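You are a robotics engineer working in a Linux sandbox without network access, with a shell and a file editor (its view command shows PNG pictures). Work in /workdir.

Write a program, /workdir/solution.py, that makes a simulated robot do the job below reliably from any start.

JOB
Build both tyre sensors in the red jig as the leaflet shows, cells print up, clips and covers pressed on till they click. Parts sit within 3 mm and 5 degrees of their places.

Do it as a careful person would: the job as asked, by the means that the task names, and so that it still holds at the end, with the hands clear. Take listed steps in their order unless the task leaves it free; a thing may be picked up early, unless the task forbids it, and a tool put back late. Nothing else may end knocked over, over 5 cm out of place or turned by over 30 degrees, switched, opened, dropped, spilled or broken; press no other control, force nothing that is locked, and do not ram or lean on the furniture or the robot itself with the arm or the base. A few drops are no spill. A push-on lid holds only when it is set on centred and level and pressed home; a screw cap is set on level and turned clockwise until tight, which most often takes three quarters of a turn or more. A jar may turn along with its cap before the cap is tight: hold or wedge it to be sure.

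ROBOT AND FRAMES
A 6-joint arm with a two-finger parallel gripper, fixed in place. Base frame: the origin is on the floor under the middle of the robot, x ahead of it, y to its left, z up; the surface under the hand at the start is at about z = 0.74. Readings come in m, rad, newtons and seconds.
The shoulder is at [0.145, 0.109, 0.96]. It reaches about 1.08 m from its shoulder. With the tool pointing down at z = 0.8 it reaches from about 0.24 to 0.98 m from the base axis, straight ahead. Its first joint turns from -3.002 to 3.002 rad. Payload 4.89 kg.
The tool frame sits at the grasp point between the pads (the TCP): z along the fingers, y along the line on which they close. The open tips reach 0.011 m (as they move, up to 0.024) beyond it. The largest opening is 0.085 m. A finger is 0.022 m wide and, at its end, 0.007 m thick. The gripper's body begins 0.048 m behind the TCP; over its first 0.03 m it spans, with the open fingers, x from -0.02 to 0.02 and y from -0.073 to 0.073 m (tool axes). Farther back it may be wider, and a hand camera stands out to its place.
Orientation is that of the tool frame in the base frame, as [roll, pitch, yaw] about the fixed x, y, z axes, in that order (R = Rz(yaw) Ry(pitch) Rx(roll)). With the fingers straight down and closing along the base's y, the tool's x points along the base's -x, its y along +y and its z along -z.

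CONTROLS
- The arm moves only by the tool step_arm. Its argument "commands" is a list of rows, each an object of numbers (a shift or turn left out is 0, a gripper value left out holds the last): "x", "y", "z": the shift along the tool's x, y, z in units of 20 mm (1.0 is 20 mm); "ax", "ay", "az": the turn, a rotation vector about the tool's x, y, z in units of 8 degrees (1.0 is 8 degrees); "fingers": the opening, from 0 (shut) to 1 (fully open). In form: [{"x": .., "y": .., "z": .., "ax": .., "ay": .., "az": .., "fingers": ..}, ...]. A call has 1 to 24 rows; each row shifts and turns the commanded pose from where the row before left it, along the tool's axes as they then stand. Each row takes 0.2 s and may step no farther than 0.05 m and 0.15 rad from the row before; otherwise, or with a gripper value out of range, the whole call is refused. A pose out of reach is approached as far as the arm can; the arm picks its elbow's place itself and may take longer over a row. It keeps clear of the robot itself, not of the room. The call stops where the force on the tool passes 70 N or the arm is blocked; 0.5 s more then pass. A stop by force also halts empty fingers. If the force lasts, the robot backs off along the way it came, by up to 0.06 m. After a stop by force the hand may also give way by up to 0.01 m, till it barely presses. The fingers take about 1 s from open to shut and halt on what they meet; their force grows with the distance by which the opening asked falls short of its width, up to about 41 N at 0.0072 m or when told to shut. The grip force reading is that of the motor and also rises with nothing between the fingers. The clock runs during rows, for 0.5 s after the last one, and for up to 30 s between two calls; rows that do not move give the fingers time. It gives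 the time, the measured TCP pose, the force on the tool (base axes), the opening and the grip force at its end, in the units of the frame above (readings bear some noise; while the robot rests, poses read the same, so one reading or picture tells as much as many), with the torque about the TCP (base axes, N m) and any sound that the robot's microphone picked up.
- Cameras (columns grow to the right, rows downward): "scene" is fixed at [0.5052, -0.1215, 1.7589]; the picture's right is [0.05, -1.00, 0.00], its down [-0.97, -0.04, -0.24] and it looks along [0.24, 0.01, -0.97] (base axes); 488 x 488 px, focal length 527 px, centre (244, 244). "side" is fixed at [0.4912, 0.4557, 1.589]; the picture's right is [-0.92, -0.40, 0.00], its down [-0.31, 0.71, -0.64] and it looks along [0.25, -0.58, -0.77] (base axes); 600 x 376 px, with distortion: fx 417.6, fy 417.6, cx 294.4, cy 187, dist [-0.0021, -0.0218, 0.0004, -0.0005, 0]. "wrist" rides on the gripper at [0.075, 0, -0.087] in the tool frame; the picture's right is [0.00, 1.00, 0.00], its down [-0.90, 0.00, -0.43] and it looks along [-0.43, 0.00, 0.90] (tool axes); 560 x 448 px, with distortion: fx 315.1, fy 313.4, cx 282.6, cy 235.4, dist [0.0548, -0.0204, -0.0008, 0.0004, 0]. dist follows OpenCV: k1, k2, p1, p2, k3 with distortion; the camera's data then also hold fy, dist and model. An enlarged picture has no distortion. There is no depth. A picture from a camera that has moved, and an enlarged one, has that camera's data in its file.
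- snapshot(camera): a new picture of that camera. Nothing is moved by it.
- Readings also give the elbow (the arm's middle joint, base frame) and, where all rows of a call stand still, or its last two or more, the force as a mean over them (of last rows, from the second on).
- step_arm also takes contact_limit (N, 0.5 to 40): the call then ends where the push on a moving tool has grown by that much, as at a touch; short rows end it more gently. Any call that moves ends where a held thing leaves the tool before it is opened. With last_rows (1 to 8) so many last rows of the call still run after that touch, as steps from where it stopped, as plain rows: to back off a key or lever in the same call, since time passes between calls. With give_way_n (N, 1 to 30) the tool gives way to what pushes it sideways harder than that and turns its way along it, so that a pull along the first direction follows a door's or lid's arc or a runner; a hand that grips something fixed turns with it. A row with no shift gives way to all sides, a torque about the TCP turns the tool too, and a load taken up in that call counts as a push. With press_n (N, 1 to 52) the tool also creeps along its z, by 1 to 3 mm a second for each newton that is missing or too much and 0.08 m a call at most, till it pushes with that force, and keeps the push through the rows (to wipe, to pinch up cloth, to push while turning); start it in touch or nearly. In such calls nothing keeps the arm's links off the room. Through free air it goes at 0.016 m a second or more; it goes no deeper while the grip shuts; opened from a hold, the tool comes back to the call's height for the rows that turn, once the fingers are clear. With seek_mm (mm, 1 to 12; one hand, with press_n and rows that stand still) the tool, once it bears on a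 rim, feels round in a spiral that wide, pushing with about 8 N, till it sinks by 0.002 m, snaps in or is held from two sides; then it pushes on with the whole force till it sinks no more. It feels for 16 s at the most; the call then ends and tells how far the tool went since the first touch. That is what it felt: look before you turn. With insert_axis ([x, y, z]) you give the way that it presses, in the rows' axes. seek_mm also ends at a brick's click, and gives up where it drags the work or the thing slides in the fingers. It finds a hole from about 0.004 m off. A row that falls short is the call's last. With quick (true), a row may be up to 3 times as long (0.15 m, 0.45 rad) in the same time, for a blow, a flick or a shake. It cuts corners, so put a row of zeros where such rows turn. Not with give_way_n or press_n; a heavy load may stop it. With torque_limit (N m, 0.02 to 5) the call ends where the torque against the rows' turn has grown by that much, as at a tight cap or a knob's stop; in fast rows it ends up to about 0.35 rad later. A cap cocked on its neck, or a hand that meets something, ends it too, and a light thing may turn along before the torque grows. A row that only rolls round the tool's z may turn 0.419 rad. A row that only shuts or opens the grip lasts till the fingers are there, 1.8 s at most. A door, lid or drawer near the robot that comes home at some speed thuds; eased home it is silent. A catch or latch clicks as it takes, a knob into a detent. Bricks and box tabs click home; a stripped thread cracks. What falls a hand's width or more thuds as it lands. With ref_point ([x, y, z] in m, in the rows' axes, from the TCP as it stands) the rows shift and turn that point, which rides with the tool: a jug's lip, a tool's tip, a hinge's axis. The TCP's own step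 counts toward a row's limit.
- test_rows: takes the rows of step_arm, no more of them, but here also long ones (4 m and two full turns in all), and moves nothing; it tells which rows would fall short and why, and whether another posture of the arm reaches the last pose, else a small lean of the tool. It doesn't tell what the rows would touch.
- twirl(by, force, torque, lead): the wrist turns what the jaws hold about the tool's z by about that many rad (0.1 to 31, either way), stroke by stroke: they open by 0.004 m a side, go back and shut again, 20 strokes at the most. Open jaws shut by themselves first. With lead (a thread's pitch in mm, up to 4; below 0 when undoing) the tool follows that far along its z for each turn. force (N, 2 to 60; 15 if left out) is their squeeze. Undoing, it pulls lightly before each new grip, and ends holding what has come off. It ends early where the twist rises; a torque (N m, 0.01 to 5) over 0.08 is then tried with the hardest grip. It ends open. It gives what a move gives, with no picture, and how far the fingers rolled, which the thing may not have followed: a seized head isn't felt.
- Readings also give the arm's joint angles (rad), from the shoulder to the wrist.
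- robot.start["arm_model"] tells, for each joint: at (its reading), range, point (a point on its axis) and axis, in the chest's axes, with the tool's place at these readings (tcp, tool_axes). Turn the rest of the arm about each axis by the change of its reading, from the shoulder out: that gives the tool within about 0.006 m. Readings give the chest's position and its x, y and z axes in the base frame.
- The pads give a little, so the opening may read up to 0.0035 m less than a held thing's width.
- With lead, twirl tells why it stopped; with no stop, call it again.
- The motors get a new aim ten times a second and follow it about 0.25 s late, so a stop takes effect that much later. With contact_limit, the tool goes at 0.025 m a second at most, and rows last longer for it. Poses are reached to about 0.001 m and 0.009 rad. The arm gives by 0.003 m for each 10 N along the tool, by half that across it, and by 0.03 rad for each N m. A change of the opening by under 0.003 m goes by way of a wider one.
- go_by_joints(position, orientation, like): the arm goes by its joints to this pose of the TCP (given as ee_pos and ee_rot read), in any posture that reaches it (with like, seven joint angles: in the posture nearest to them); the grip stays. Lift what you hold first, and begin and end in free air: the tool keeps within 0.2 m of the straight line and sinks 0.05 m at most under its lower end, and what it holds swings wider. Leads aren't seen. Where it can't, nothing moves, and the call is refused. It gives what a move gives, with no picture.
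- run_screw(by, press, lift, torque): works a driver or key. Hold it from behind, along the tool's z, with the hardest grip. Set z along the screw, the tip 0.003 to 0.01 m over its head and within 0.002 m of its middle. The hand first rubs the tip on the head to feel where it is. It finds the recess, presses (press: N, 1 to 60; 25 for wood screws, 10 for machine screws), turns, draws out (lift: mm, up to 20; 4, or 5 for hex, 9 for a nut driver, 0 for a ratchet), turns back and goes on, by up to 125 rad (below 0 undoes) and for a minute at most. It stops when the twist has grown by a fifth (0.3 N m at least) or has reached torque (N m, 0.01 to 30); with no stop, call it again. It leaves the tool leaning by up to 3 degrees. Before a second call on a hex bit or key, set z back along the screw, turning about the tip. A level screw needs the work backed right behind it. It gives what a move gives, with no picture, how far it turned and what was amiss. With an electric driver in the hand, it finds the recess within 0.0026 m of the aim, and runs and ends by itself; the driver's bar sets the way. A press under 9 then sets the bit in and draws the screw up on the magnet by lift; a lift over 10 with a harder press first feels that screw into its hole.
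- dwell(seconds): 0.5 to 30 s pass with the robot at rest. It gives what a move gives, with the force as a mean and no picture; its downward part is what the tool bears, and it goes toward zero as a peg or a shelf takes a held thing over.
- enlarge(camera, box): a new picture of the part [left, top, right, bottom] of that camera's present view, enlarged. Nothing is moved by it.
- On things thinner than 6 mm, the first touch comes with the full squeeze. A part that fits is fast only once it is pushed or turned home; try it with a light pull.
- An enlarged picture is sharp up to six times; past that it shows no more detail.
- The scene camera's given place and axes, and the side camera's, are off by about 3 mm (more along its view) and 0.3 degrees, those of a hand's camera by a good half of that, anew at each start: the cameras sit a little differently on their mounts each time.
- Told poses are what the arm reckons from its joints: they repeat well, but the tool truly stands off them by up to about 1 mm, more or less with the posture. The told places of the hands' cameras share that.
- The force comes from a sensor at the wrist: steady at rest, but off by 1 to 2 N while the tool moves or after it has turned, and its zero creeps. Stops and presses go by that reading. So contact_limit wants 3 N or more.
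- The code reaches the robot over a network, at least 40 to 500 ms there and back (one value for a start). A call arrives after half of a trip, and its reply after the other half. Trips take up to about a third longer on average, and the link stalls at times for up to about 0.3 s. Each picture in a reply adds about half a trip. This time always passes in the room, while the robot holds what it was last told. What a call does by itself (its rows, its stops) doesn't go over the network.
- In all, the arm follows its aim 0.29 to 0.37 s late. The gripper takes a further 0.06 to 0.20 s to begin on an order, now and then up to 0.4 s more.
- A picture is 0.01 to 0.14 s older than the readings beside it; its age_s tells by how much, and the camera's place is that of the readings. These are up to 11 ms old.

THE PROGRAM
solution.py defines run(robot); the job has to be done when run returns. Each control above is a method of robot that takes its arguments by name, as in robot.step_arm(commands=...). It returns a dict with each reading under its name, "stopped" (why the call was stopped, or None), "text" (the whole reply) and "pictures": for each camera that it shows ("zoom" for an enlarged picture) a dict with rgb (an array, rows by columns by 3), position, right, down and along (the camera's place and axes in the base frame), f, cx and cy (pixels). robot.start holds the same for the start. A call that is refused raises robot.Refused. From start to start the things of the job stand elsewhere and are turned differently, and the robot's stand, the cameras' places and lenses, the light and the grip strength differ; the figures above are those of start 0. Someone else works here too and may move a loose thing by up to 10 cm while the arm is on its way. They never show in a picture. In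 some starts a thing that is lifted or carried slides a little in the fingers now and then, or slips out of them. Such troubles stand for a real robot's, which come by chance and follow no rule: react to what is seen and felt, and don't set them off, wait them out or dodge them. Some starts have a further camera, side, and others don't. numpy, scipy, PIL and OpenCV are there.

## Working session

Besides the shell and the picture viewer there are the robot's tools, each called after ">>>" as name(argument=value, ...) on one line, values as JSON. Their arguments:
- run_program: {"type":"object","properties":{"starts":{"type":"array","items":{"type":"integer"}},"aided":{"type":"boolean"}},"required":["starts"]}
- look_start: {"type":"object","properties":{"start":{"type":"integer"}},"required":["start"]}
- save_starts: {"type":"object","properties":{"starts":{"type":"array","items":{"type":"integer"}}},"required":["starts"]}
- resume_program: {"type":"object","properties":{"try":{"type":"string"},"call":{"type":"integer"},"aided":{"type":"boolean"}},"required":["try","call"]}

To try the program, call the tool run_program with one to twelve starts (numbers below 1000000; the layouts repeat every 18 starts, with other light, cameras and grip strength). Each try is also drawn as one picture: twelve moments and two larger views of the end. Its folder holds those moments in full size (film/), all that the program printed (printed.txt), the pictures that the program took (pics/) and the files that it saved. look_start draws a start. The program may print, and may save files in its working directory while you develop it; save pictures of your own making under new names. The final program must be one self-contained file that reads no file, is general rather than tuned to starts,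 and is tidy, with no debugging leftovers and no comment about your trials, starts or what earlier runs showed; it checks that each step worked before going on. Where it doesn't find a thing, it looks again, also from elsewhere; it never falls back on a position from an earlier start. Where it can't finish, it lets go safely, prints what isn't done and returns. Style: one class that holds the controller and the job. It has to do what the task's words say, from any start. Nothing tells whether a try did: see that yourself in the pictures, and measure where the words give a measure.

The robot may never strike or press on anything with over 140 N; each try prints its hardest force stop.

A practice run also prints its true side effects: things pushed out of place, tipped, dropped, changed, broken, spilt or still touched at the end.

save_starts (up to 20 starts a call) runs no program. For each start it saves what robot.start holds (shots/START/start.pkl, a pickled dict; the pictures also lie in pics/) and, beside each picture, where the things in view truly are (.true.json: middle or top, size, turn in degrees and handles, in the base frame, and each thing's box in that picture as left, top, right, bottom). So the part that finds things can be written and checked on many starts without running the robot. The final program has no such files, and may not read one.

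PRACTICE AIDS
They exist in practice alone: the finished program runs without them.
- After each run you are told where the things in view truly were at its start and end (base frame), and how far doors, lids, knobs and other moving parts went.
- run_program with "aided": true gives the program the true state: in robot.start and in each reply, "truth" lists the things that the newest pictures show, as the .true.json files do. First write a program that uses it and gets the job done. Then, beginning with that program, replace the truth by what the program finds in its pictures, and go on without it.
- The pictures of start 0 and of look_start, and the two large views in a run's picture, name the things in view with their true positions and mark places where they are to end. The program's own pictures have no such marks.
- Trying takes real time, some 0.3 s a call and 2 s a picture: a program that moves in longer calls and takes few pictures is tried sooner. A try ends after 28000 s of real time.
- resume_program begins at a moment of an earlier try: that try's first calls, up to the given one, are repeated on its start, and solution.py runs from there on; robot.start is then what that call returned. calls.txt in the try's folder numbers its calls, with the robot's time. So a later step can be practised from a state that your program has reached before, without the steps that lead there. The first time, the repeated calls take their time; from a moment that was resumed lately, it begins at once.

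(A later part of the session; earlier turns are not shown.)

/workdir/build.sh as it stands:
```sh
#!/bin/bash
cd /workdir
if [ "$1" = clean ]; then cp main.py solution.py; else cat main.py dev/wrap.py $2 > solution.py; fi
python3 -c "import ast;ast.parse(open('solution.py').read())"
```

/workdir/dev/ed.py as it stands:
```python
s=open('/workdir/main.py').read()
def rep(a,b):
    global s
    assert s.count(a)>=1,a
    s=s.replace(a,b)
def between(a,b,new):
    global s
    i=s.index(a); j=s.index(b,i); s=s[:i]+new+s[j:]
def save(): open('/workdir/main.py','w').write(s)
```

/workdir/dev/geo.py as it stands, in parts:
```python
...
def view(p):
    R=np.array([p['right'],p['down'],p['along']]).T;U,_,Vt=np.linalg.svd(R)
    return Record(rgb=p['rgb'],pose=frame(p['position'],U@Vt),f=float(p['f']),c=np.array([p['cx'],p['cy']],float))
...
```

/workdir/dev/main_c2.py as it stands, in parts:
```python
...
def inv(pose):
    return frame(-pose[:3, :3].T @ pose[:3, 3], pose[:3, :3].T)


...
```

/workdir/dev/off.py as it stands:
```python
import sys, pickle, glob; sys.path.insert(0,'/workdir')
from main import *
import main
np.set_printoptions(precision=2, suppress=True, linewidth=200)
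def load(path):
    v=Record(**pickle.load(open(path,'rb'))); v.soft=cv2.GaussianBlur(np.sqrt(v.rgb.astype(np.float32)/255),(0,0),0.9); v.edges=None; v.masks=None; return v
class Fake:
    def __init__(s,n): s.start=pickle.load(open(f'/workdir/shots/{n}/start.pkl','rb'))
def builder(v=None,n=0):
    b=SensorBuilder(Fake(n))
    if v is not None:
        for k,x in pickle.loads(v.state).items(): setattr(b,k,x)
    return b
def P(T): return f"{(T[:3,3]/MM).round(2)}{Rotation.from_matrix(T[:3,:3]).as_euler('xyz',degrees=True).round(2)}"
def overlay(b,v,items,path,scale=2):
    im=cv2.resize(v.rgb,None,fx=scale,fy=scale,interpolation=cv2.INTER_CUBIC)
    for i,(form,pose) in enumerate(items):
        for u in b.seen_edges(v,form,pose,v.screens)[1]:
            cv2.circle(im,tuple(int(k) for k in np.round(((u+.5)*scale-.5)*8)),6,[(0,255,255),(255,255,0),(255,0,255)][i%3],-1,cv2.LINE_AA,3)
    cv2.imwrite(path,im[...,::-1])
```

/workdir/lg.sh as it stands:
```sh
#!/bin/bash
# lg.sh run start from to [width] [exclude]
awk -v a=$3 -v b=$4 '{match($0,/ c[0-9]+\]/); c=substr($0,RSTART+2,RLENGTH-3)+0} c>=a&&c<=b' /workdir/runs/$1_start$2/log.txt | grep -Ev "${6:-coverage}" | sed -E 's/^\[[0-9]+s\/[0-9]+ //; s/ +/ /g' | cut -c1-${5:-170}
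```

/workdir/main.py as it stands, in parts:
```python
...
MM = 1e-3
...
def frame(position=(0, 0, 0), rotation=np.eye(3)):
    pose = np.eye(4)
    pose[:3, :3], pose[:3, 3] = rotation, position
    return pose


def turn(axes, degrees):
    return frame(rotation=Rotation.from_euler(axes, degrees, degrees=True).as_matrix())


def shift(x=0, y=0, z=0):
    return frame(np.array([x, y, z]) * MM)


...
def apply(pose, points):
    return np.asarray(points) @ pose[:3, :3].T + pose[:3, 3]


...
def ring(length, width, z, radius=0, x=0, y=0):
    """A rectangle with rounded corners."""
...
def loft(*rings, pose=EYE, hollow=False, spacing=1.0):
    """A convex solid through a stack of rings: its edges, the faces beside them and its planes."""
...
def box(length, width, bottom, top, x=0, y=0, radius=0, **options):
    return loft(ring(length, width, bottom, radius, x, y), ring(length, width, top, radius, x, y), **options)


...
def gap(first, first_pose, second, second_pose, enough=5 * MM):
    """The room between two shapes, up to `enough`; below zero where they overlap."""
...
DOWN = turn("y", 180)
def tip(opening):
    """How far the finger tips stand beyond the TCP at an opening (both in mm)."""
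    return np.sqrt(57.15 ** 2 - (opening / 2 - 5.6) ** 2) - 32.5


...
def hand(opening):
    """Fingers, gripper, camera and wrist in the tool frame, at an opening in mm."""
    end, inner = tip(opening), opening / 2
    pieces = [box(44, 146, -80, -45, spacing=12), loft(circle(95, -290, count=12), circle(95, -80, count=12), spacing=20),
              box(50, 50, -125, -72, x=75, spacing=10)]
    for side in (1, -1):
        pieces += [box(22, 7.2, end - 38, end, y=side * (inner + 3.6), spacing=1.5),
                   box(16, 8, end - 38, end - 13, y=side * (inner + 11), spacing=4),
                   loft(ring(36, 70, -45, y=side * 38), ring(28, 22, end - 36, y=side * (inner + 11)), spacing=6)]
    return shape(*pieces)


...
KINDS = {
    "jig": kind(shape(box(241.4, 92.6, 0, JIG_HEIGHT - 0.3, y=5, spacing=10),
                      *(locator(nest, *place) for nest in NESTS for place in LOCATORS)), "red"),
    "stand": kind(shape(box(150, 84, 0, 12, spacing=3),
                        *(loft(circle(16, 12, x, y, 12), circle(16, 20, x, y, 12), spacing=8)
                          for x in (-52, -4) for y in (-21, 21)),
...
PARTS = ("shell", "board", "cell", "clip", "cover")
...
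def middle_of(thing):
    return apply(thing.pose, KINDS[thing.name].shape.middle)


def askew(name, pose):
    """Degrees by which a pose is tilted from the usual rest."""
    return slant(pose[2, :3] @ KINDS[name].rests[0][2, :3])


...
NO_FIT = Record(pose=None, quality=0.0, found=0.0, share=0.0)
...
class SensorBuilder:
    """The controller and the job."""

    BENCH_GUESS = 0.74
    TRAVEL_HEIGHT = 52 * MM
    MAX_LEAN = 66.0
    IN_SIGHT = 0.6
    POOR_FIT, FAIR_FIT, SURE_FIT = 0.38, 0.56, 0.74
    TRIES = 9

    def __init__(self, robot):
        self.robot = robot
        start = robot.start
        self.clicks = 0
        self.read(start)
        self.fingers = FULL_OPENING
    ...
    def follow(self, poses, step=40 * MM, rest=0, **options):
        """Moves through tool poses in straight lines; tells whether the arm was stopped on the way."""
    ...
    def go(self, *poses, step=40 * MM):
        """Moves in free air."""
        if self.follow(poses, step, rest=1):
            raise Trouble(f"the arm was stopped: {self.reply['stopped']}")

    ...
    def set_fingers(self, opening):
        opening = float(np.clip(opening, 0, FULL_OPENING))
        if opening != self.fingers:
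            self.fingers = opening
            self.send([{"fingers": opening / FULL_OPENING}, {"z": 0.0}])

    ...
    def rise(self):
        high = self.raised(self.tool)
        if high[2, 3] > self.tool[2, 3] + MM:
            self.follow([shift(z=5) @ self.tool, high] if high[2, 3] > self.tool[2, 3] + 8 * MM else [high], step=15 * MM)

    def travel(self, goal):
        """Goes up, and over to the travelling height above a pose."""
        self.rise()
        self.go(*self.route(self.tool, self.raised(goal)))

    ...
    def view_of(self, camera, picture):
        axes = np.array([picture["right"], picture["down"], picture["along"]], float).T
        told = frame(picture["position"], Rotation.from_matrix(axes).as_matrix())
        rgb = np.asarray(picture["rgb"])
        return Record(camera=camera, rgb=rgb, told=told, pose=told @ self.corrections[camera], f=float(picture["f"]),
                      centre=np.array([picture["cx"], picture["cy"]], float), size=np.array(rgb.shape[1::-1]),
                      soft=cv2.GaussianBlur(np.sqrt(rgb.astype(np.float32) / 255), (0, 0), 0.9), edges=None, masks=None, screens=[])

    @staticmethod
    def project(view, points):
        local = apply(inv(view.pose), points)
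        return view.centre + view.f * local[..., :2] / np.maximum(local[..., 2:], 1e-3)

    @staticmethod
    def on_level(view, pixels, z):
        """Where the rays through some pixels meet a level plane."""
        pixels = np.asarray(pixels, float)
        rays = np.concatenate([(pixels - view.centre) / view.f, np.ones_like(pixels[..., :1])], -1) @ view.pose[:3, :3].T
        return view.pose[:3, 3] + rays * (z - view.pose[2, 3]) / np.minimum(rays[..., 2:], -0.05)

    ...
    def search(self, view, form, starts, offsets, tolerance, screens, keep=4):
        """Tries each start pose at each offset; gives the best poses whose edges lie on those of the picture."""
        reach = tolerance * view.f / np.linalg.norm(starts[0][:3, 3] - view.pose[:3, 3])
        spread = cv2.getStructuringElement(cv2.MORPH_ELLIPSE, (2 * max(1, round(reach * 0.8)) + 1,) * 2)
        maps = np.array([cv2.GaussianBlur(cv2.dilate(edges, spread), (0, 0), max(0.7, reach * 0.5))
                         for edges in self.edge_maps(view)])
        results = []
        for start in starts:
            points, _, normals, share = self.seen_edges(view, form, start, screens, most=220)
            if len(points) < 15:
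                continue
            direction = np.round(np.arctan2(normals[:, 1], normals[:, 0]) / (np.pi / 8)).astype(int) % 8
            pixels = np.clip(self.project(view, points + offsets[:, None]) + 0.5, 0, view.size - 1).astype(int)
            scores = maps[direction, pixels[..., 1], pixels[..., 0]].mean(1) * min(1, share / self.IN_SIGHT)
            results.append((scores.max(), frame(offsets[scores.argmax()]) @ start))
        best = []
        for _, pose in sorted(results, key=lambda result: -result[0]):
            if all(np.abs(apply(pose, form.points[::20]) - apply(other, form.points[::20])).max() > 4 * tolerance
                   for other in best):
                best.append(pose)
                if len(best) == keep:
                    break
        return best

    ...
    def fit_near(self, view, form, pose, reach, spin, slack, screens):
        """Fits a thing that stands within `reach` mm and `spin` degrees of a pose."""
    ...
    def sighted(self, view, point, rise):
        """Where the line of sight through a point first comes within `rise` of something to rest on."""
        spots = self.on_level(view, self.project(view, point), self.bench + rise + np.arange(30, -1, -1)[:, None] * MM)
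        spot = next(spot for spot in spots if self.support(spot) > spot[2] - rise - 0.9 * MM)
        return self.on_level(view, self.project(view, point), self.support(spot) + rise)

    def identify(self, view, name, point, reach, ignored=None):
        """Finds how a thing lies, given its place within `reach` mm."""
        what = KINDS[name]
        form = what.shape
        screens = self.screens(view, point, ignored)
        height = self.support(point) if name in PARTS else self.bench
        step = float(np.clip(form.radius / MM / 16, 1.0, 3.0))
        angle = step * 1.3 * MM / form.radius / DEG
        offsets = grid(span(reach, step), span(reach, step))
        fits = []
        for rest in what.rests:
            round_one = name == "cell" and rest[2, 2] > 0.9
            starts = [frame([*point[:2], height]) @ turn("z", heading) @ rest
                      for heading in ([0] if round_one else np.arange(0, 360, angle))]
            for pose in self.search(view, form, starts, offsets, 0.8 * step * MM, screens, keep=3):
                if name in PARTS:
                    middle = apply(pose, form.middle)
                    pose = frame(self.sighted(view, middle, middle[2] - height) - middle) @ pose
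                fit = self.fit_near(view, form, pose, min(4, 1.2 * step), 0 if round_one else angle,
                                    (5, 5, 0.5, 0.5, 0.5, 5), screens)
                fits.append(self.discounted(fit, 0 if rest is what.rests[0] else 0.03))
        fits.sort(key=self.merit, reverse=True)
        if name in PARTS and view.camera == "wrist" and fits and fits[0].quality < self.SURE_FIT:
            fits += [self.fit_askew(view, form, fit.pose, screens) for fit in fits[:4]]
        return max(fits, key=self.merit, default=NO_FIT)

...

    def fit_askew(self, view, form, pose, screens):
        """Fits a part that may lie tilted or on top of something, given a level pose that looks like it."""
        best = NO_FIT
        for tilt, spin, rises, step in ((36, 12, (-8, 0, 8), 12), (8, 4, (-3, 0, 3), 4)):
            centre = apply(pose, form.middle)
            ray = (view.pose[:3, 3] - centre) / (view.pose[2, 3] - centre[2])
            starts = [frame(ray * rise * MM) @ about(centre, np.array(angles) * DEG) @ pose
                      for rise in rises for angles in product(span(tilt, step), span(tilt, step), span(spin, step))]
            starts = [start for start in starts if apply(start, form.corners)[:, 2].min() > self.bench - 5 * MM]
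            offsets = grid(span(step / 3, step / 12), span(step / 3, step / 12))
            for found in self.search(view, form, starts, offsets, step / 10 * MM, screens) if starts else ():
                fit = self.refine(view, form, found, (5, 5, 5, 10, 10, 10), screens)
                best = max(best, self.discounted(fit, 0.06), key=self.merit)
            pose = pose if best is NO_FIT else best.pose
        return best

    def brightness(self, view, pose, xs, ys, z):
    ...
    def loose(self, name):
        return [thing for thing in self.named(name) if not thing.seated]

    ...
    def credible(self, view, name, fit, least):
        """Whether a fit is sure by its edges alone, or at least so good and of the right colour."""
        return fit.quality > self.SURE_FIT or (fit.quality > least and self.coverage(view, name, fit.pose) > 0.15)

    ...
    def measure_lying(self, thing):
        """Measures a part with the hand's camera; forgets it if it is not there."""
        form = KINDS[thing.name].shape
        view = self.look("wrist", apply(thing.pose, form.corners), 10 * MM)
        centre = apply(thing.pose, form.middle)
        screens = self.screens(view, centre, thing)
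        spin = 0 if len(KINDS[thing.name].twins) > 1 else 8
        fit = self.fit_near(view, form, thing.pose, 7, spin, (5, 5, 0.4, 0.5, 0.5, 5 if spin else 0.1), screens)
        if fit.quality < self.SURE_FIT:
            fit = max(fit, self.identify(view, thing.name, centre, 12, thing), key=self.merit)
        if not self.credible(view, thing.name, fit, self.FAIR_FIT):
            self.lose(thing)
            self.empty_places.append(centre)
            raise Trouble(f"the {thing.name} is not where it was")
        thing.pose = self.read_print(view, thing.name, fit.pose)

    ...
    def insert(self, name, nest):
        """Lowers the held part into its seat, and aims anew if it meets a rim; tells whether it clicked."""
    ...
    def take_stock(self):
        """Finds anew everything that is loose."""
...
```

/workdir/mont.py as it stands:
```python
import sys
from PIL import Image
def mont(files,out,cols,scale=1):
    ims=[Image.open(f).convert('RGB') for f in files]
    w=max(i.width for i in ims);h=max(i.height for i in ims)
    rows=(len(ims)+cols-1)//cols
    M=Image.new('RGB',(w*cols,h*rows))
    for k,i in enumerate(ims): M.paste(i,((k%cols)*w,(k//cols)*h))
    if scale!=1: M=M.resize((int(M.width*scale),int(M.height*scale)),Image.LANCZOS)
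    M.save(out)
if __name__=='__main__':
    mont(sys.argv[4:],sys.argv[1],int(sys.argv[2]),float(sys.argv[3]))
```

```bash
cd /workdir && cat > dev/probe.py <<'E'

class Probe(Dev):
    def run(s):
        s.take_stock()
        s.set_fingers(0)
        J = s.jig.pose
        for heading, depths in ((0, (1.5,3,4.5,6,7.5,9,10.5)), (90, (2,10))):
            for d in depths:
                # near edge of the jig is at y = -41.3 in its frame
                start = J @ shift(0, -41.3-22, 11.7-d) @ turn('z', heading) @ DOWN @ shift(z=-tip(0))
                s.travel(start); s.go(shift(z=4)@start, start, step=15*MM)
                goal = frame(J[:3,1]*20*MM) @ s.tool
                hit = s.follow([goal], 1.0*MM, contact_limit=3.0)
                t = apply(inv(J), apply(s.tool, [0,0,tip(0)*MM]))/MM
                print(heading, 'depth', round(11.7-t[2],1), 'thick', round(-41.3-t[1],1), hit, s.reply['ft_force'])
                s.go(frame(-J[:3,1]*4*MM) @ s.tool)
        s.rise()
DEV = Probe
E
./build.sh dev dev/probe.py
```

```text
(no output)
```

>>> run_program(starts=[13])

```text
start 13: the program ran to its end; ended at 154 s after 84 calls; force stops 0; side effects: none; picture: runs/021_start13/film.png
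truly, at the start (base frame, m): sensor shell middle [0.565, -0.076, 0.752], turned -161.0 degrees; radio board middle [0.8, -0.322, 0.764], turned -60.0 degrees; button cell middle [0.775, -0.28, 0.762], turned -60.0 degrees; sensor shell middle [0.856, -0.098, 0.752], turned 55.0 degrees; radio board middle [0.836, -0.301, 0.764], turned -60.0 degrees; button cell middle [0.812, -0.259, 0.762], turned -60.0 degrees; contact clip middle [0.662, -0.179, 0.742], turned -75.0 degrees; snap cover middle [0.836, 0.147, 0.746], turned -160.0 degrees; contact clip middle [0.679, -0.374, 0.742], turned 154.0 degrees; snap cover middle [0.588, 0.199, 0.746], turned 160.0 degrees
truly, at the end (base frame, m): sensor shell middle [0.565, -0.076, 0.752], turned -161.0 degrees; radio board middle [0.8, -0.322, 0.764], turned -60.0 degrees; button cell middle [0.775, -0.28, 0.762], turned -60.0 degrees; sensor shell middle [0.856, -0.098, 0.752], turned 55.0 degrees; radio board middle [0.836, -0.301, 0.764], turned -60.0 degrees; button cell middle [0.812, -0.259, 0.762], turned -60.0 degrees; contact clip middle [0.662, -0.179, 0.742], turned -75.0 degrees; snap cover middle [0.836, 0.147, 0.746], turned -160.0 degrees; contact clip middle [0.679, -0.374, 0.742], turned 154.0 degrees; snap cover middle [0.588, 0.199, 0.746], turned 160.0 degrees; small parts stand middle [0.82, -0.315, 0.75], turned -60.0 degrees; leaflet middle [1.039, -0.069, 0.873], turned -86.0 degrees
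0 depth 1.5 thick 6.9 True [-1.1, 0.4, -0.2]
0 depth 3.3 thick 6.8 True [-1.0, 0.0, -0.6]
0 depth 4.6 thick 6.9 True [-0.9, 0.0, -0.5]
0 depth 5.8 thick 11.7 True [-0.8, -0.1, -0.8]
0 depth 7.5 thick 11.9 True [-0.9, 0.5, -0.3]
0 depth 8.7 thick 12.6 True [-0.3, 0.3, 0.3]
0 depth 10.3 thick 13.3 True [-0.7, 0.3, -0.9]
90 depth 2.4 thick 11.8 True [-0.7, 0.2, -0.9]
90 depth 10.0 thick 11.8 True [-0.7, 0.0, -0.4]
```

```bash
cd /workdir && sed -i 's/for heading, depths in .*/for heading, depths in ((0, (5,5.3)), (45, (3,6.5,10)), (-45, (3,6.5,10)), (70, (3,10))):/' dev/probe.py && ./build.sh dev dev/probe.py; grep -E "DROPPED|NONE|TROUBLE|REGRASP" runs/020_start{22,28,33}/log.txt | sed -E 's/^runs.020_start//; s/.log.txt:\[[0-9]+s\/[0-9]+ / /; s/ +/ /g' | grep -v "left the fingers" | cut -c1-140
```

```text
22 c30] TROUBLE the shell is not where it was
22 c59] DROPPED shell 0 at [759.7 67. 820.6][-179.9 0.1 -128.8]
22 c139] DROPPED shell 1 at [714.9 40.4 821.3][ 180. -0.1 -167. ]
22 c212] DROPPED board 0 at [678.3 -97.5 819.4][-179.9 0.1 90.6]
22 c265] DROPPED cell 0 at [700.2 76.2 817. ][-179.9 0.1 90. ]
22 c336] DROPPED clip 0 at [629.2 -76.2 823.8][ 163.7 8.5 -121.9]
22 c404] DROPPED cover 0 at [628.7 65. 808.6][-180. 0.1 -125. ]
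22 c474] DROPPED board 1 at [ 656.8 -154.1 819. ][179.7 0.1 90.8]
22 c517] DROPPED cell 1 at [683.3 -1.7 817.9][179.7 -0.2 131.1]
22 c562] DROPPED clip 1 at [722.2 -83. 824.1][ 174.5 -2.3 -110.4]
22 c569] plan clip drop 6.9 REGRASP [ 771.9 -220. 744. ][ 0. -10. 180.] w 7 tip [0. 8.3 1. ][-180. -52. -90.] spare 5 cost 7.5 t 2.6
22 c572] plan clip drop 6.9 REGRASP [ 771.9 -220. 744. ][ 0. -10. 180.] w 7 tip [0. 8.3 1. ][-180. -52. -90.] spare 5 cost 7.5 t 4.3
22 c624] DROPPED cover 1 at [597.4 -40.2 808.4][ 179.7 -0. -167.9]
28 c42] DROPPED shell 0 at [761.1 85.4 820. ][179.9 0. 133.3]
28 c94] DROPPED shell 1 at [ 791.7 -124. 820.9][180. 0.4 161.7]
28 c141] DROPPED board 0 at [808.7 -90.8 819.2][180. 0.7 87.8]
28 c195] DROPPED cell 0 at [799.6 -23.5 816.7][-179.4 0.5 90.3]
28 c233] plan cell NONE [838.8 -40.1 764.9][ 76.2 61.2 -14.5]
28 c235] plan cell drop 3.2 REGRASP [760. 120. 739.3][ 0. 0. 180.] w 24.5 tip [-6.6 0. 5.2][180. 39. 0.] spare 9 cost 2.5 t 14.9
28 c238] plan cell drop 12.0 REGRASP [720. 100. 739.3][0. 0. 0.] w 24.5 tip [ 4.3 0. -3.6][180. -39. 180.] spare 9 cost 4.1 t 4.2
28 c240] plan cell drop 0.0 REGRASP [722.5 100. 751.6][-180. 90. 0.] w 24.5 tip [2.1 0. 3.4][ -0. -63. 180.] spare 9 cost 2.8 t 4.7
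28 c248] TROUBLE the fingers missed the cell
28 c329] DROPPED clip 0 at [ 780.4 -129.3 822.9][171.9 -3.3 143.6]
28 c377] DROPPED cover 0 at [847.8 6.9 807.8][-179.7 0. -132.6]
28 c393] TROUBLE the cover is not where it was
28 c436] DROPPED board 1 at [ 862.7 -239.9 819.3][179.9 0.1 79.5]
28 c479] DROPPED cell 1 at [ 826.1 -159.1 817.1][-179.8 0.3 103.2]
28 c487] plan cell drop 5.7 REGRASP [ 718.8 -322.2 751.6][-60. 90. 0.] w 24.5 tip [ 6.4 0. -0.5][ -0. -24. 180.] spare 9 cost 8.3 t 5.7
28 c490] plan cell drop 5.9 REGRASP [ 718.8 -322.2 751.6][-60. 90. 0.] w 24.5 tip [ 6.6 0. -0.2][ -0. -24. 180.] spare 9 cost 8.1 t 5.6
28 c529] plan clip drop 0.3 REGRASP [ 696.1 -393.2 743.3][ 0. -25. 120.] w 16 tip [-2.4 0. 1. ][180. 39. 0.] spare 9 cost -4.7 t 3.0
28 c532] plan clip drop 0.3 REGRASP [ 696.1 -393.2 743.3][ 0. -25. 120.] w 16 tip [-2.4 0. 1. ][180. 39. 0.] spare 9 cost -4.8 t 2.6
28 c565] DROPPED clip 1 at [ 793.7 -173.5 823.2][178.5 0.7 -98.5]
28 c607] DROPPED cover 1 at [ 687.8 -114. 808. ][-179.7 -0.1 165.1]
33 c50] DROPPED shell 0 at [756.2 72.5 820.9][179.8 -0.1 169.6]
33 c98] DROPPED shell 1 at [851.6 -21.4 820.8][-180. 0.1 -166.8]
33 c176] DROPPED board 0 at [ 824.1 -197.8 819.4][-179.8 0.1 85.2]
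33 c224] DROPPED cell 0 at [806.1 -53.7 817.8][-179.8 0.1 97. ]
33 c273] DROPPED clip 0 at [ 793.7 -187.5 824.9][-177.7 11. 73.7]
33 c286] plan clip drop 15.7 REGRASP [ 716.3 -320. 756.6][ 0. -75. 180.] w 16 tip [-4.3 0. -2.2][ 0. 50. 180.] spare 9 cost 7.1 t 1.3
33 c289] plan clip drop 15.7 REGRASP [ 716.3 -320. 756.6][ 0. -75. 180.] w 16 tip [-4.3 0. -2.2][ 0. 50. 180.] spare 9 cost 7.2 t 1.6
33 c398] DROPPED board 1 at [ 844.6 -257.5 819.3][-179.6 -0.2 84.9]
33 c422] plan board drop 18.6 REGRASP [ 716.4 -320. 752.8][ 0. -62. 180.] w 24.6 tip [-1.8 0. -4.3][ 0. 63. 180.] spare 9 cost 13.9 t 3.0
33 c425] plan board NONE [ 872.2 -306.5 760.1][-179.9 0.1 -109.9]
33 c425] TROUBLE no way to grip the board
33 c448] plan board drop 18.6 REGRASP [ 716.4 -320. 752.8][ 0. -62. 180.] w 24.6 tip [-1.8 0. -4.3][ 0. 63. 180.] spare 9 cost 13.9 t 3.6
33 c451] plan board NONE [ 872.1 -307.1 760.2][-179.9 0.1 -110.2]
33 c451] TROUBLE no way to grip the board
33 c475] plan board drop 18.6 REGRASP [ 716.4 -320. 752.8][ 0. -62. 180.] w 24.6 tip [-1.8 0. -4.3][ 0. 63. 180.] spare 9 cost 13.8 t 3.6
33 c515] DROPPED cell 1 at [ 822.1 -170.7 817.6][-179.6 0.3 103.5]
33 c556] DROPPED clip 1 at [ 712. -259.5 824.3][175.1 8.6 99.4]
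33 c597] DROPPED cover 1 at [705.4 -56.7 807.8][-179.6 -0.2 167.6]
```

>>> run_program(starts=[13])

```text
start 13: the program ran to its end; ended at 166 s after 89 calls; force stops 0; side effects: none; picture: runs/022_start13/film.png
truly, at the start (base frame, m): sensor shell middle [0.565, -0.076, 0.752], turned -161.0 degrees; radio board middle [0.8, -0.322, 0.764], turned -60.0 degrees; button cell middle [0.775, -0.28, 0.762], turned -60.0 degrees; sensor shell middle [0.856, -0.098, 0.752], turned 55.0 degrees; radio board middle [0.836, -0.301, 0.764], turned -60.0 degrees; button cell middle [0.812, -0.259, 0.762], turned -60.0 degrees; contact clip middle [0.662, -0.179, 0.742], turned -75.0 degrees; snap cover middle [0.836, 0.147, 0.746], turned -160.0 degrees; contact clip middle [0.679, -0.374, 0.742], turned 154.0 degrees; snap cover middle [0.588, 0.199, 0.746], turned 160.0 degrees
truly, at the end (base frame, m): sensor shell middle [0.565, -0.076, 0.752], turned -161.0 degrees; radio board middle [0.8, -0.322, 0.764], turned -60.0 degrees; button cell middle [0.775, -0.28, 0.762], turned -60.0 degrees; sensor shell middle [0.856, -0.098, 0.752], turned 55.0 degrees; radio board middle [0.836, -0.301, 0.764], turned -60.0 degrees; button cell middle [0.812, -0.259, 0.762], turned -60.0 degrees; contact clip middle [0.662, -0.179, 0.742], turned -75.0 degrees; snap cover middle [0.836, 0.147, 0.746], turned -160.0 degrees; contact clip middle [0.679, -0.374, 0.742], turned 154.0 degrees; snap cover middle [0.588, 0.199, 0.746], turned 160.0 degrees; small parts stand middle [0.82, -0.315, 0.75], turned -60.0 degrees; leaflet middle [1.039, -0.069, 0.873], turned -86.0 degrees
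0 depth 4.8 thick 7.0 True [-0.9, -0.1, -0.1]
0 depth 5.4 thick 7.1 True [-0.8, -0.3, -0.5]
45 depth 3.3 thick 13.2 True [-0.9, 0.1, -0.2]
45 depth 6.4 thick 13.0 True [-0.6, 0.2, -0.3]
45 depth 9.5 thick 14.4 True [-0.3, 0.3, -0.6]
-45 depth 3.3 thick 12.9 True [-0.7, 0.1, -0.6]
-45 depth 6.6 thick 13.5 True [-0.3, 0.1, -1.0]
-45 depth 9.9 thick 14.3 True [-0.9, -0.3, -0.8]
70 depth 3.3 thick 13.4 True [-0.8, 0.4, -0.2]
70 depth 10.3 thick 13.4 True [-1.2, -0.1, -0.3]
```

```bash
cd /workdir; ./lg.sh 020 28 378 394 150 'mv|coverage'; ./lg.sh 020 33 420 425 170 'mv|coverage'; ./lg.sh 020 28 240 249 170 coverage
```

```text
c378] TROUBLE the cover left the fingers
c378] === STOCK
c383] identify stand scene v167 q[0.85, 0.85, 0.66] [ 884. -283.2 739.4][ 0.2 -0. -108.1]
c383] add stand [ 884. -283.2 739.4][ 0.2 -0. -108.1]
c383] add leaflet [977.4 -49.3 739.3][0. 0. 1.1]
c384] identify clip scene v168 q[0.95, 0.94, 0.51, 0.49] [ 847.3 -490.7 743.3][ -0. -25. -146.9]
c384] add clip [ 847.3 -490.7 743.3][ -0. -25. -146.9]
c385] identify cover scene v169 q[0.96, 0.96, 0.96, 0.51] [630.2 -93.1 739.4][ -0.1 0. -112.7]
c385] add cover [630.2 -93.1 739.4][ -0.1 0. -112.7]
c386] identify cover scene v170 q[0.59, 0.59, 0.39, 0.38] [848.7 11.5 751.4][ 0.2 -0.1 -43.9]
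c386] add cover [848.7 11.5 751.4][ 0.2 -0.1 -43.9]
c387] identify cell scene v171 q[0.86, 0.5, 0.46, 0.43] [ 920.4 -239.9 759.3][-0. -0. -0.2]
c387] print scene 171 0.136 True
c387] add cell [ 920.4 -239.9 759.3][-0. -0. -0.2]
c389] identify board scene v173 q[0.96, 0.87, 0.72, 0.58] [ 905.2 -285.7 759.8][ 0.1 0. -108. ]
c389] add board [ 905.2 -285.7 759.8][ 0.1 0. -108. ]
c389] === PLACE cover 0
c389] plan cover drop 0.0 seating w 76 tip [0. 0. 1.8][180. 0. -90.] spare 9 cost -6.7 t 1.0
c391] identify cover wrist v174 q[0.9, 0.9, 0.9, 0.89] [851.7 11.3 745.5][-22.5 -0.2 -44. ]
c391] lying cover None [851.7 11.3 745.5][-22.5 -0.2 -44. ] moved [ 2.28 1.94 -5.82][-22.73 -0.12 -0.07]
c391] plan cover drop 0.0 seating w 76 tip [0. 0. 1.8][180. 0. -90.] spare 9 cost -6.2 t 1.3
c393] identify cover wrist v175 q[0.51, 0.5, 0.5, 0.49] [867.9 -11.1 752.9][-1.3 8. 89.1]
c393] lying cover None [851.7 11.3 745.5][-22.5 -0.2 -44. ] moved [-0. 0. -0.][-0. -0. -0.]
c393] TROUBLE the cover is not where it was
c393] === STOCK
c422] identify board side v178 q[0.71, 0.71, 0.56, 0.52] [ 872.6 -306.7 760.2][-179.9 0. -112.3]
c422] add board [ 872.6 -306.7 760.2][-179.9 0. -112.3]
c422] === PLACE board 1
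c422] plan board drop 18.6 REGRASP [ 716.4 -320. 752.8][ 0. -62. 180.] w 24.6 tip [-1.8 0. -4.3][ 0. 63. 180.] spare 9 cost 13.9 t 3.0
c425] lying board v179 q[0.74] [ 872.2 -306.5 760.1][-179.9 0.1 -109.9] moved [-0.04 0.44 0.07][-0. -0.04 -2.43]
c425] plan board NONE [ 872.2 -306.5 760.1][-179.9 0.1 -109.9]
c425] TROUBLE no way to grip the board
c425] === STOCK
c240] identify cell wrist v110 q[0.64, 0.63, 0.6, 0.57] [790.4 -52.7 771. ][ 3.4 24.6 12.6]
c240] print wrist 110 0.0 False
c240] lying cell None [792.5 -52.5 775.5][-176.6 24.6 12.6] moved [-8.25 4.49 24.27][-24.46 57.25 19.06]
c240] plan cell drop 0.0 REGRASP [722.5 100. 751.6][-180. 90. 0.] w 24.5 tip [2.1 0. 3.4][ -0. -63. 180.] spare 9 cost 2.8 t 4.7
c241] mv 2 [800.6 -45.1 831.4] err [-0.03 -0.52 -0.4 ] 0.07 F [0.3, 3.2, -0.1] op 34.0 
c242] mv 4 [779.2 -56.3 817.5] err [ 0.85 -0.13 -0.37] 0.4 F [-0.3, 1.8, 0.6] op 34.0 
c243] mv 2 [778.5 -55.6 806.8] err [0.15 0.57 0.21] 0.25 F [-0.9, 0.6, 0.7] op 34.0 
c244] mv 3 [777.9 -56.6 804.7] err [-0.52 -0.42 0.06] 0.0 F [-0.4, 1.1, 0.6] op 34.0 
c245] mv 3 [778.4 -55.8 805. ] err [-0.02 0.38 0.36] 0.0 F [0.1, 1.1, 1.0] op 34.0 
c246] mv 6 {'contact_limit': 5.0} [778.6 -55.6 790.9] err [0.2 0.2 0.51] 0.0 F [-0.6, 0.1, -0.7] op 34.0 
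c247] mv 2 [778.6 -55.6 790.8] err [ 0. 0. -0.1] 0.0 F [-0.8, -0.1, -0.6] op 0.0 
c248] mv 2 [778.6 -55.6 790.8] err [0. 0. 0.] 0.0 F [-0.5, -0.1, -0.2] op 34.0 
c248] TROUBLE the fingers missed the cell
c248] === STOCK
c249] mv 3 [778.5 -55.5 817.7] err [-0.1 0.1 -0.16] 0.0 F [-0.1, 0.7, -0.8] op 34.0 
```

```bash
cd /workdir && grep -E "add cell|lying cell" runs/020_start28/log.txt | sed -n 4,14p | cut -c1-130; python3 mont.py /tmp/a.jpg 3 0.55 runs/020_start28/v/{174,175,110}.jpg runs/020_start33/v/179.jpg runs/020_start28/v/{107,108}.jpg
```

```text
[96s/168 c55] add cell [ 920.4 -239.9  759.3][-0.  -0.1 -0.1]
[200s/309 c105] add cell [ 880.2 -226.9  759.3][ 0.  -0.1  0. ]
[200s/312 c106] add cell [ 920.4 -239.9  759.3][-0.  -0.  -0.2]
[297s/446 c152] add cell [ 880.2 -226.9  759.3][ 0.  -0.1  0. ]
[297s/449 c153] add cell [ 920.4 -240.   759.3][ 0.  -0.  -0.2]
[381s/535 c186] lying cell v73 q[0.89] [ 879.6 -226.   759.4][ 0.  -0.1  0. ] moved [-0.52  0.89  0.02][ 0.01  0.01 -0.  ]
[408s/590 c205] add cell [ 920.4 -239.9  759.3][-0.  -0.1 -0.1]
[443s/668 c233] add cell [838.8 -40.1 764.9][ 76.2  61.2 -14.5]
[474s/699 c235] lying cell None [825.4 -46.5 800. ][ 87.9  69.8 177.3] moved [-36.28   4.48  10.94][162.99 -72.81 -11.54]
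[505s/739 c238] lying cell None [817.  -44.4 772.2][-96.3  58.3  84.6] moved [29.01 -1.65  1.64][-93.35  -6.   -42.14]
[524s/764 c240] lying cell None [792.5 -52.5 775.5][-176.6   24.6   12.6] moved [-8.25  4.49 24.27][-24.46  57.25  19.06]
```

View /tmp/a.jpg

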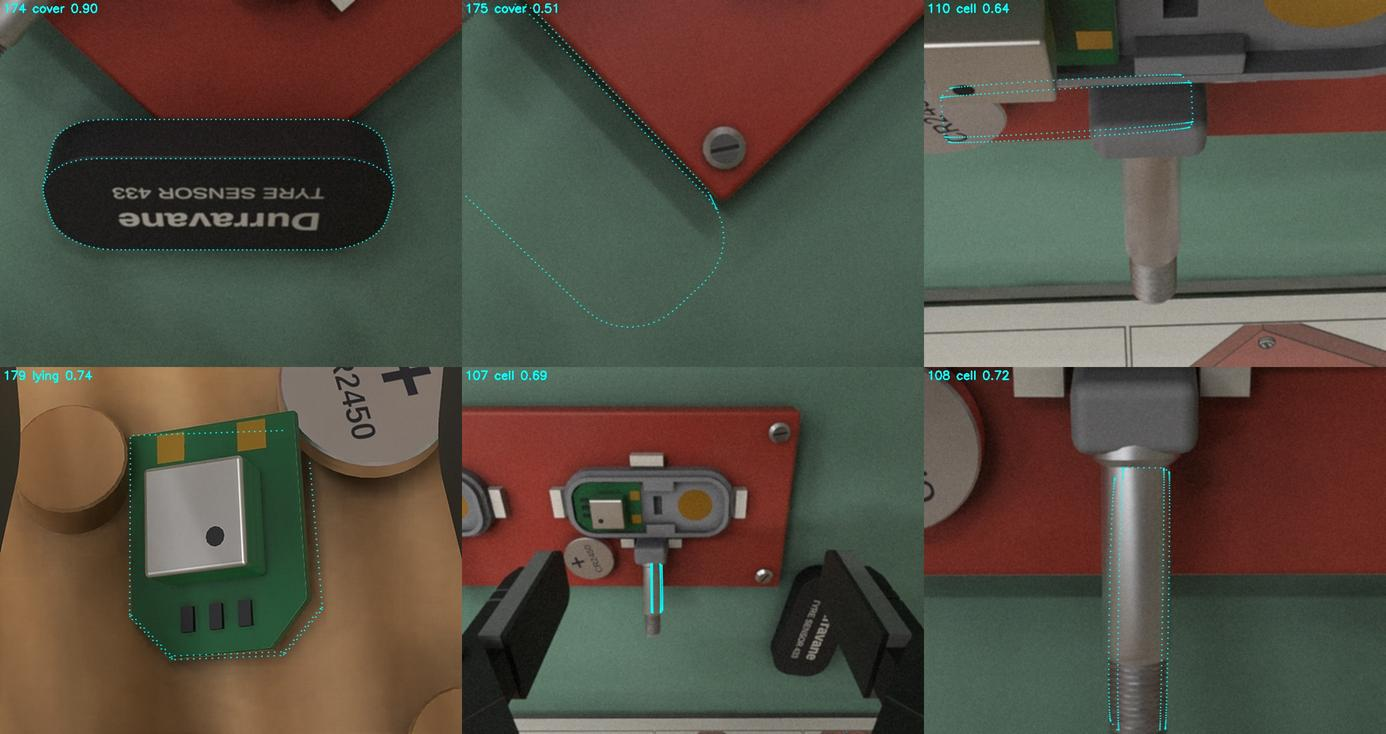

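```bash
cd /workdir && python3 - <<'E'
import sys; sys.path.insert(0,'dev')
from ed import *; import ed
# finger model
rep('''                   box(16, 8, end - 38, end - 13, y=side * (inner + 11), spacing=4),
''','''                   loft(ring(15, 14, end - 38, y=side * (inner + 14)), ring(14.4, 4.8, end - 5.3, y=side * (inner + 9.4)), spacing=2.5),
''')
# several peaks
rep('''            results.append((scores.max(), frame(offsets[scores.argmax()]) @ start))
''','''            for _ in range(keep if len(starts) < keep else 1):
                peak = offsets[scores.argmax()]
                results.append((scores.max(), frame(peak) @ start))
                scores[np.linalg.norm(offsets - peak, axis=1) < 6 * tolerance] = 0
''')
between('''        fits = []
        for rest in what.rests:''','''    @staticmethod
    def merit(''','''        others = [thing for thing in self.things if thing is not ignored]
        closely = name in PARTS and view.camera == "wrist"
        fits, seeds = [], []
        for rest in what.rests:
            usual = rest is what.rests[0]
            round_one, on_edge = name == "cell" and usual, name == "cell" and not usual
            starts = [frame([*point[:2], height]) @ turn("z", heading) @ rest
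                      for heading in ([0] if round_one else np.arange(0, 360, angle))]
            found = []
            for pose in self.search(view, form, starts, offsets, 0.8 * step * MM, screens, keep=6 if round_one else 3):
                if name in PARTS:
                    middle = apply(pose, form.middle)
                    pose = frame(self.sighted(view, middle, middle[2] - height) - middle) @ pose
                fit = self.fit_near(view, form, pose, min(4, 1.2 * step), 0 if round_one else angle,
                                    (5, 5, 0.5, 0.5, 0.5, 5), screens)
                found.append(self.discounted(fit, 0 if usual else 0.2 if on_edge else 0.03))
            fits += found
            seeds += sorted(found, key=self.merit, reverse=True)[:3 if usual else 0 if on_edge else 1]
        if closely and max(fits, key=self.merit, default=NO_FIT).quality < self.CLEAR_FIT:
            fits += [self.fit_askew(view, form, fit.pose, screens, others) for fit in seeds]
        return max((fit for fit in fits if fit is not NO_FIT and (not closely or self.could_rest(form, fit.pose, others))),
                   key=self.merit, default=NO_FIT)

    def could_rest(self, form, pose, others):
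        """Whether a part at a pose would neither float nor lie inside something."""
        gaps = [gap(form, pose, KINDS[other.name].shape, other.pose) for other in others]
        return -3 * MM < min([apply(pose, form.corners)[:, 2].min() - self.bench] + gaps) < 4 * MM

    def discounted(self, fit, doubt):
        """Lowers the quality of a fit by a doubt, and where only a small piece of the thing is in sight."""
        fit.quality = (fit.quality - doubt) * min(1, fit.share / self.IN_SIGHT)
        return fit

''')
rep('''    def fit_askew(self, view, form, pose, screens):''','''    def fit_askew(self, view, form, pose, screens, others):''')
rep('''                best = max(best, self.discounted(fit, 0.06), key=self.merit)
''','''                if self.could_rest(form, fit.pose, others):
                    best = max(best, self.discounted(fit, 0.06), key=self.merit)
''')
rep('''    POOR_FIT, FAIR_FIT, SURE_FIT = 0.38, 0.56, 0.74''','''    POOR_FIT, FAIR_FIT, SURE_FIT, CLEAR_FIT = 0.38, 0.56, 0.74, 0.84''')
rep('''        if fit.quality < self.SURE_FIT:
            fit = max(fit, self.identify(''','''        if fit.quality < self.SURE_FIT or askew(thing.name, fit.pose) > 45:
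            fit = max(fit, self.identify(''')
ed.save()
E
sed -i "s/    def fit_askew/    def fit_askew/" main.py
cat > dev/tid2.py <<'E'
import warnings; warnings.filterwarnings('ignore')
from off import *
import time
def case(run,k,n,name,reach,point=None,own=False):
    v=load(f'/workdir/runs/{run}_start{k}/v/{n:03d}.pkl'); b=builder(v,k); t=time.time(); th=None
    if point is None: point=b.sighted(v,b.on_level(v,v.size/2,b.bench+.015),5*MM)
    if own: th=min(b.loose(name),key=lambda t:np.linalg.norm(middle_of(t)-point)); point=middle_of(th)
    f=b.identify(v,name,np.array(point),reach,th)
    print(k,n,name,round(f.quality,2),P(f.pose) if f.pose is not None else None,'cred',f.pose is not None and b.credible(v,name,f,b.FAIR_FIT),round(time.time()-t,1))
if __name__=='__main__':
  case('020',28,107,'cell',50,[.800,-.044,.761])
  for n in (108,110): case('020',28,n,'cell',12,own=True)
  case('020',28,174,'cover',12,own=True)
  case('020',33,179,'board',12,own=True)
  case('020',18,162,'cell',50,[.850,-.044,.761])
  for n in (163,164,326): case('020',18,n,'cell',12,own=True)
  case('020',18,77,'shell',12,own=True)
  case('019',10,28,'board',12,own=True)
  case('017',12,36,'clip',12,own=True)
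E
cd dev && python3 tid2.py
```

```text
28 107 cell 0.78 [827.19 -75.26 754.7 ][ 0.61 -0.48 16.69] cred True 21.8
28 108 cell 0.41 [833.4  -52.72 761.03][43.83 -2.38 -3.46] cred False 7.4
28 110 cell 0.64 [791.59 -41.09 765.04][-0.76 26.4  -0.39] cred True 7.4
28 174 cover 0.56 [851.84  11.42 746.16][ 20.15   3.71 134.63] cred True 10.0
33 179 board 0.93 [ 872.08 -305.53  758.21][  23.79    9.24 -109.66] cred True 9.6
18 162 cell 0.55 [848.97 -72.65 756.01][-32.73 -12.41   4.77] cred False 16.1
18 163 cell 0.49 [885.45 -48.74 777.59][ 0.06 89.91 88.62] cred False 5.3
18 164 cell 0.56 [873.49 -51.68 762.04][-16.64 -35.26  16.69] cred False 6.0
18 326 cell 0.9 [ 881.06 -177.7   753.97][ 7.87  7.6  12.05] cred True 6.1
18 77 shell 0.78 [866.07   6.45 753.56][ -8.6   -6.95 -39.95] cred True 4.9
10 28 board 0.97 [ 865.14 -271.63  759.37][  -0.09    0.07 -108.04] cred True 1.5
12 36 clip 0.9 [ 746.5  -220.12  743.39][144.33  89.92  50.85] cred True 5.3
```

```bash
cd /workdir && python3 - <<'E'
import sys; sys.path.insert(0,'dev')
from ed import *; import ed
rep('''        for tilt, spin, rises, step in ((36, 12, (-8, 0, 8), 12), (8, 4, (-3, 0, 3), 4)):''','''        for tilt, spin, rises, step in ((36, 12, (-8, 0, 8), 12), (8, 4, (-3, 0, 3), 4), (4, 2, (-1.5, 0, 1.5), 2)):''')
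rep('''            pose = pose if best is NO_FIT else best.pose
        return best
''','''            if best.quality < self.POOR_FIT / 2:
                break
            pose = best.pose
        return best if best.quality > self.SURE_FIT - 0.06 else NO_FIT
''')
ed.save()
E
cd dev && python3 tid2.py
```

```text
28 107 cell 0.78 [828.44 -75.83 753.07][-0.08 -1.54 14.97] cred True 20.4
28 108 cell 0.39 [837.44 -46.2  778.06][ 1.53 89.98 89.95] cred False 7.7
28 110 cell 0.44 [810.89 -49.83 762.76][-0.04  0.01 -0.25] cred False 8.8
28 174 cover 0.51 [853.48  12.39 739.51][  0.2    0.02 -43.87] cred False 9.4
33 179 board 0.93 [ 872.08 -305.53  758.21][  23.79    9.24 -109.66] cred True 9.8
18 162 cell 0.48 [846.43 -21.86 755.74][-0.05 -0.02 -0.24] cred False 19.7
18 163 cell 0.49 [885.45 -48.74 777.59][ 0.06 89.91 88.62] cred False 8.3
18 164 cell 0.4 [870.94 -51.71 762.31][-0.   -0.01 -0.16] cred False 9.8
18 326 cell 0.9 [ 881.06 -177.7   753.97][ 7.87  7.6  12.05] cred True 7.7
18 77 shell 0.78 [866.07   6.45 753.56][ -8.6   -6.95 -39.95] cred True 6.6
10 28 board 0.97 [ 865.14 -271.63  759.37][  -0.09    0.07 -108.04] cred True 1.3
12 36 clip 0.9 [ 746.5  -220.12  743.39][144.33  89.92  50.85] cred True 4.3
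```

```bash
cd /workdir/dev && cat > /tmp/t.py <<'E'
import sys; sys.path.insert(0,'/workdir/dev')
from tid2 import *
o=SensorBuilder.refine; oc=SensorBuilder.could_rest; oa=SensorBuilder.fit_askew
def r(s,*a,**k):
    f=o(s,*a,**k); print('   ref',round(f.quality,2),round(f.share,2),P(f.pose)); return f
def a(s,view,form,pose,*x):
    print(' askew from',P(pose)); return oa(s,view,form,pose,*x)
SensorBuilder.refine=r; SensorBuilder.fit_askew=a
case('020',28,174,'cover',12,own=True)
SensorBuilder.fit_askew=lambda *a: NO_FIT
case('020',28,107,'cell',50,[.800,-.044,.761])
E
python3 /tmp/t.py | awk 'NR<=36 || NR>70' | cut -c1-90 | head -90
```

```text
   ref 0.51 1.0 [853.48  12.39 739.51][  0.2    0.02 -43.87]
   ref 0.31 1.0 [847.55  10.68 751.29][  0.02  -0.02 135.96]
   ref 0.25 1.0 [861.94  16.88 739.34][  0.    -0.02 -44.67]
   ref 0.5 0.91 [852.04   4.72 767.96][ 90.49   0.03 -43.23]
   ref 0.49 0.91 [844.54  -3.26 767.87][ 89.52  -0.03 136.79]
   ref 0.39 1.0 [836.94   4.04 767.93][ 89.61   0.01 135.38]
   ref 0.5 0.91 [844.54  -3.25 767.86][-89.51   0.03 -43.23]
   ref 0.49 0.91 [852.04   4.72 767.96][-90.48  -0.04 136.79]
   ref 0.39 1.0 [844.63  11.83 768.  ][-90.39   0.01 135.38]
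 askew from [853.48  12.39 739.51][  0.2    0.02 -43.87]
   ref 0.8 1.0 [852.38  13.2  742.38][-20.36  -0.54 -44.18]
   ref 0.65 1.0 [852.08  11.69 746.38][-18.35  -0.27 -43.99]
   ref 0.95 1.0 [851.68  11.3  745.55][-22.52   0.17 -43.76]
   ref 0.96 1.0 [851.67  11.32 745.54][-22.52  -0.18 -43.98]
 askew from [847.55  10.68 751.29][  0.02  -0.02 135.96]
   ref 0.89 1.0 [851.69  11.35 745.42][ 22.21   0.39 135.74]
   ref 0.45 1.0 [850.06  10.29 751.42][ 18.45  15.03 128.31]
   ref 0.96 1.0 [851.67  11.29 745.57][ 22.53  -0.17 136.25]
   ref 0.55 1.0 [851.18  11.55 742.79][  2.02  -0.93 136.62]
   ref 0.96 1.0 [851.67  11.31 745.55][ 22.52   0.09 136.08]
   ref 0.96 1.0 [851.67  11.32 745.54][ 22.5    0.18 136.03]
   ref 0.62 1.0 [851.84  11.42 746.16][ 20.15   3.71 134.63]
   ref 0.54 1.0 [851.12   9.42 750.78][ 19.73   7.23 132.85]
   ref 0.95 1.0 [851.68  11.31 745.53][ 22.51  -0.02 136.15]
   ref 0.96 1.0 [851.68  11.32 745.52][ 22.51   0.03 136.12]
   ref 0.95 1.0 [851.68  11.31 745.54][ 22.52  -0.02 136.15]
   ref 0.95 1.0 [851.68  11.31 745.53][ 22.51   0.01 136.13]
 askew from [861.94  16.88 739.34][  0.    -0.02 -44.67]
   ref 0.8 1.0 [854.08  12.11 741.74][-20.14   0.57 -43.55]
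   ref 0.96 1.0 [851.68  11.3  745.55][-22.52   0.18 -43.75]
   ref 0.6 1.0 [852.09  10.6  748.37][-17.76  -3.26 -45.38]
   ref 0.46 1.0 [851.99  11.52 748.61][-34.2    1.53 -42.85]
   ref 0.54 1.0 [855.86  15.46 742.27][-38.54   0.64 -43.51]
   ref 0.49 1.0 [852.64  13.22 746.04][-33.7    1.27 -42.96]
   ref 0.48 1.0 [852.69  13.36 745.82][-33.68   0.41 -43.51]
   ref 0.54 1.0 [853.25  14.37 746.61][-39.89   2.8  -42.33]
   ref 0.43 1.0 [793.9  -63.23 764.88][-0.01 -0.05  0.1 ]
   ref 0.37 1.0 [792.24 -22.1  756.33][ 0.   -0.02 -0.15]
   ref 0.45 1.0 [799.31 -28.82 756.35][-0.03 -0.03  0.11]
   ref 0.49 1.0 [797.02 -60.01 777.06][177.18  89.93 -10.91]
   ref 0.46 0.94 [825.88 -73.15 763.24][ -0.05  89.9  161.95]
   ref 0.56 0.87 [821.3  -72.95 762.86][ -0.64  89.81 -25.77]
28 107 cell 0.69 [830.04 -76.54 750.97][-0.07 -0.13  0.05] cred True 10.8
```

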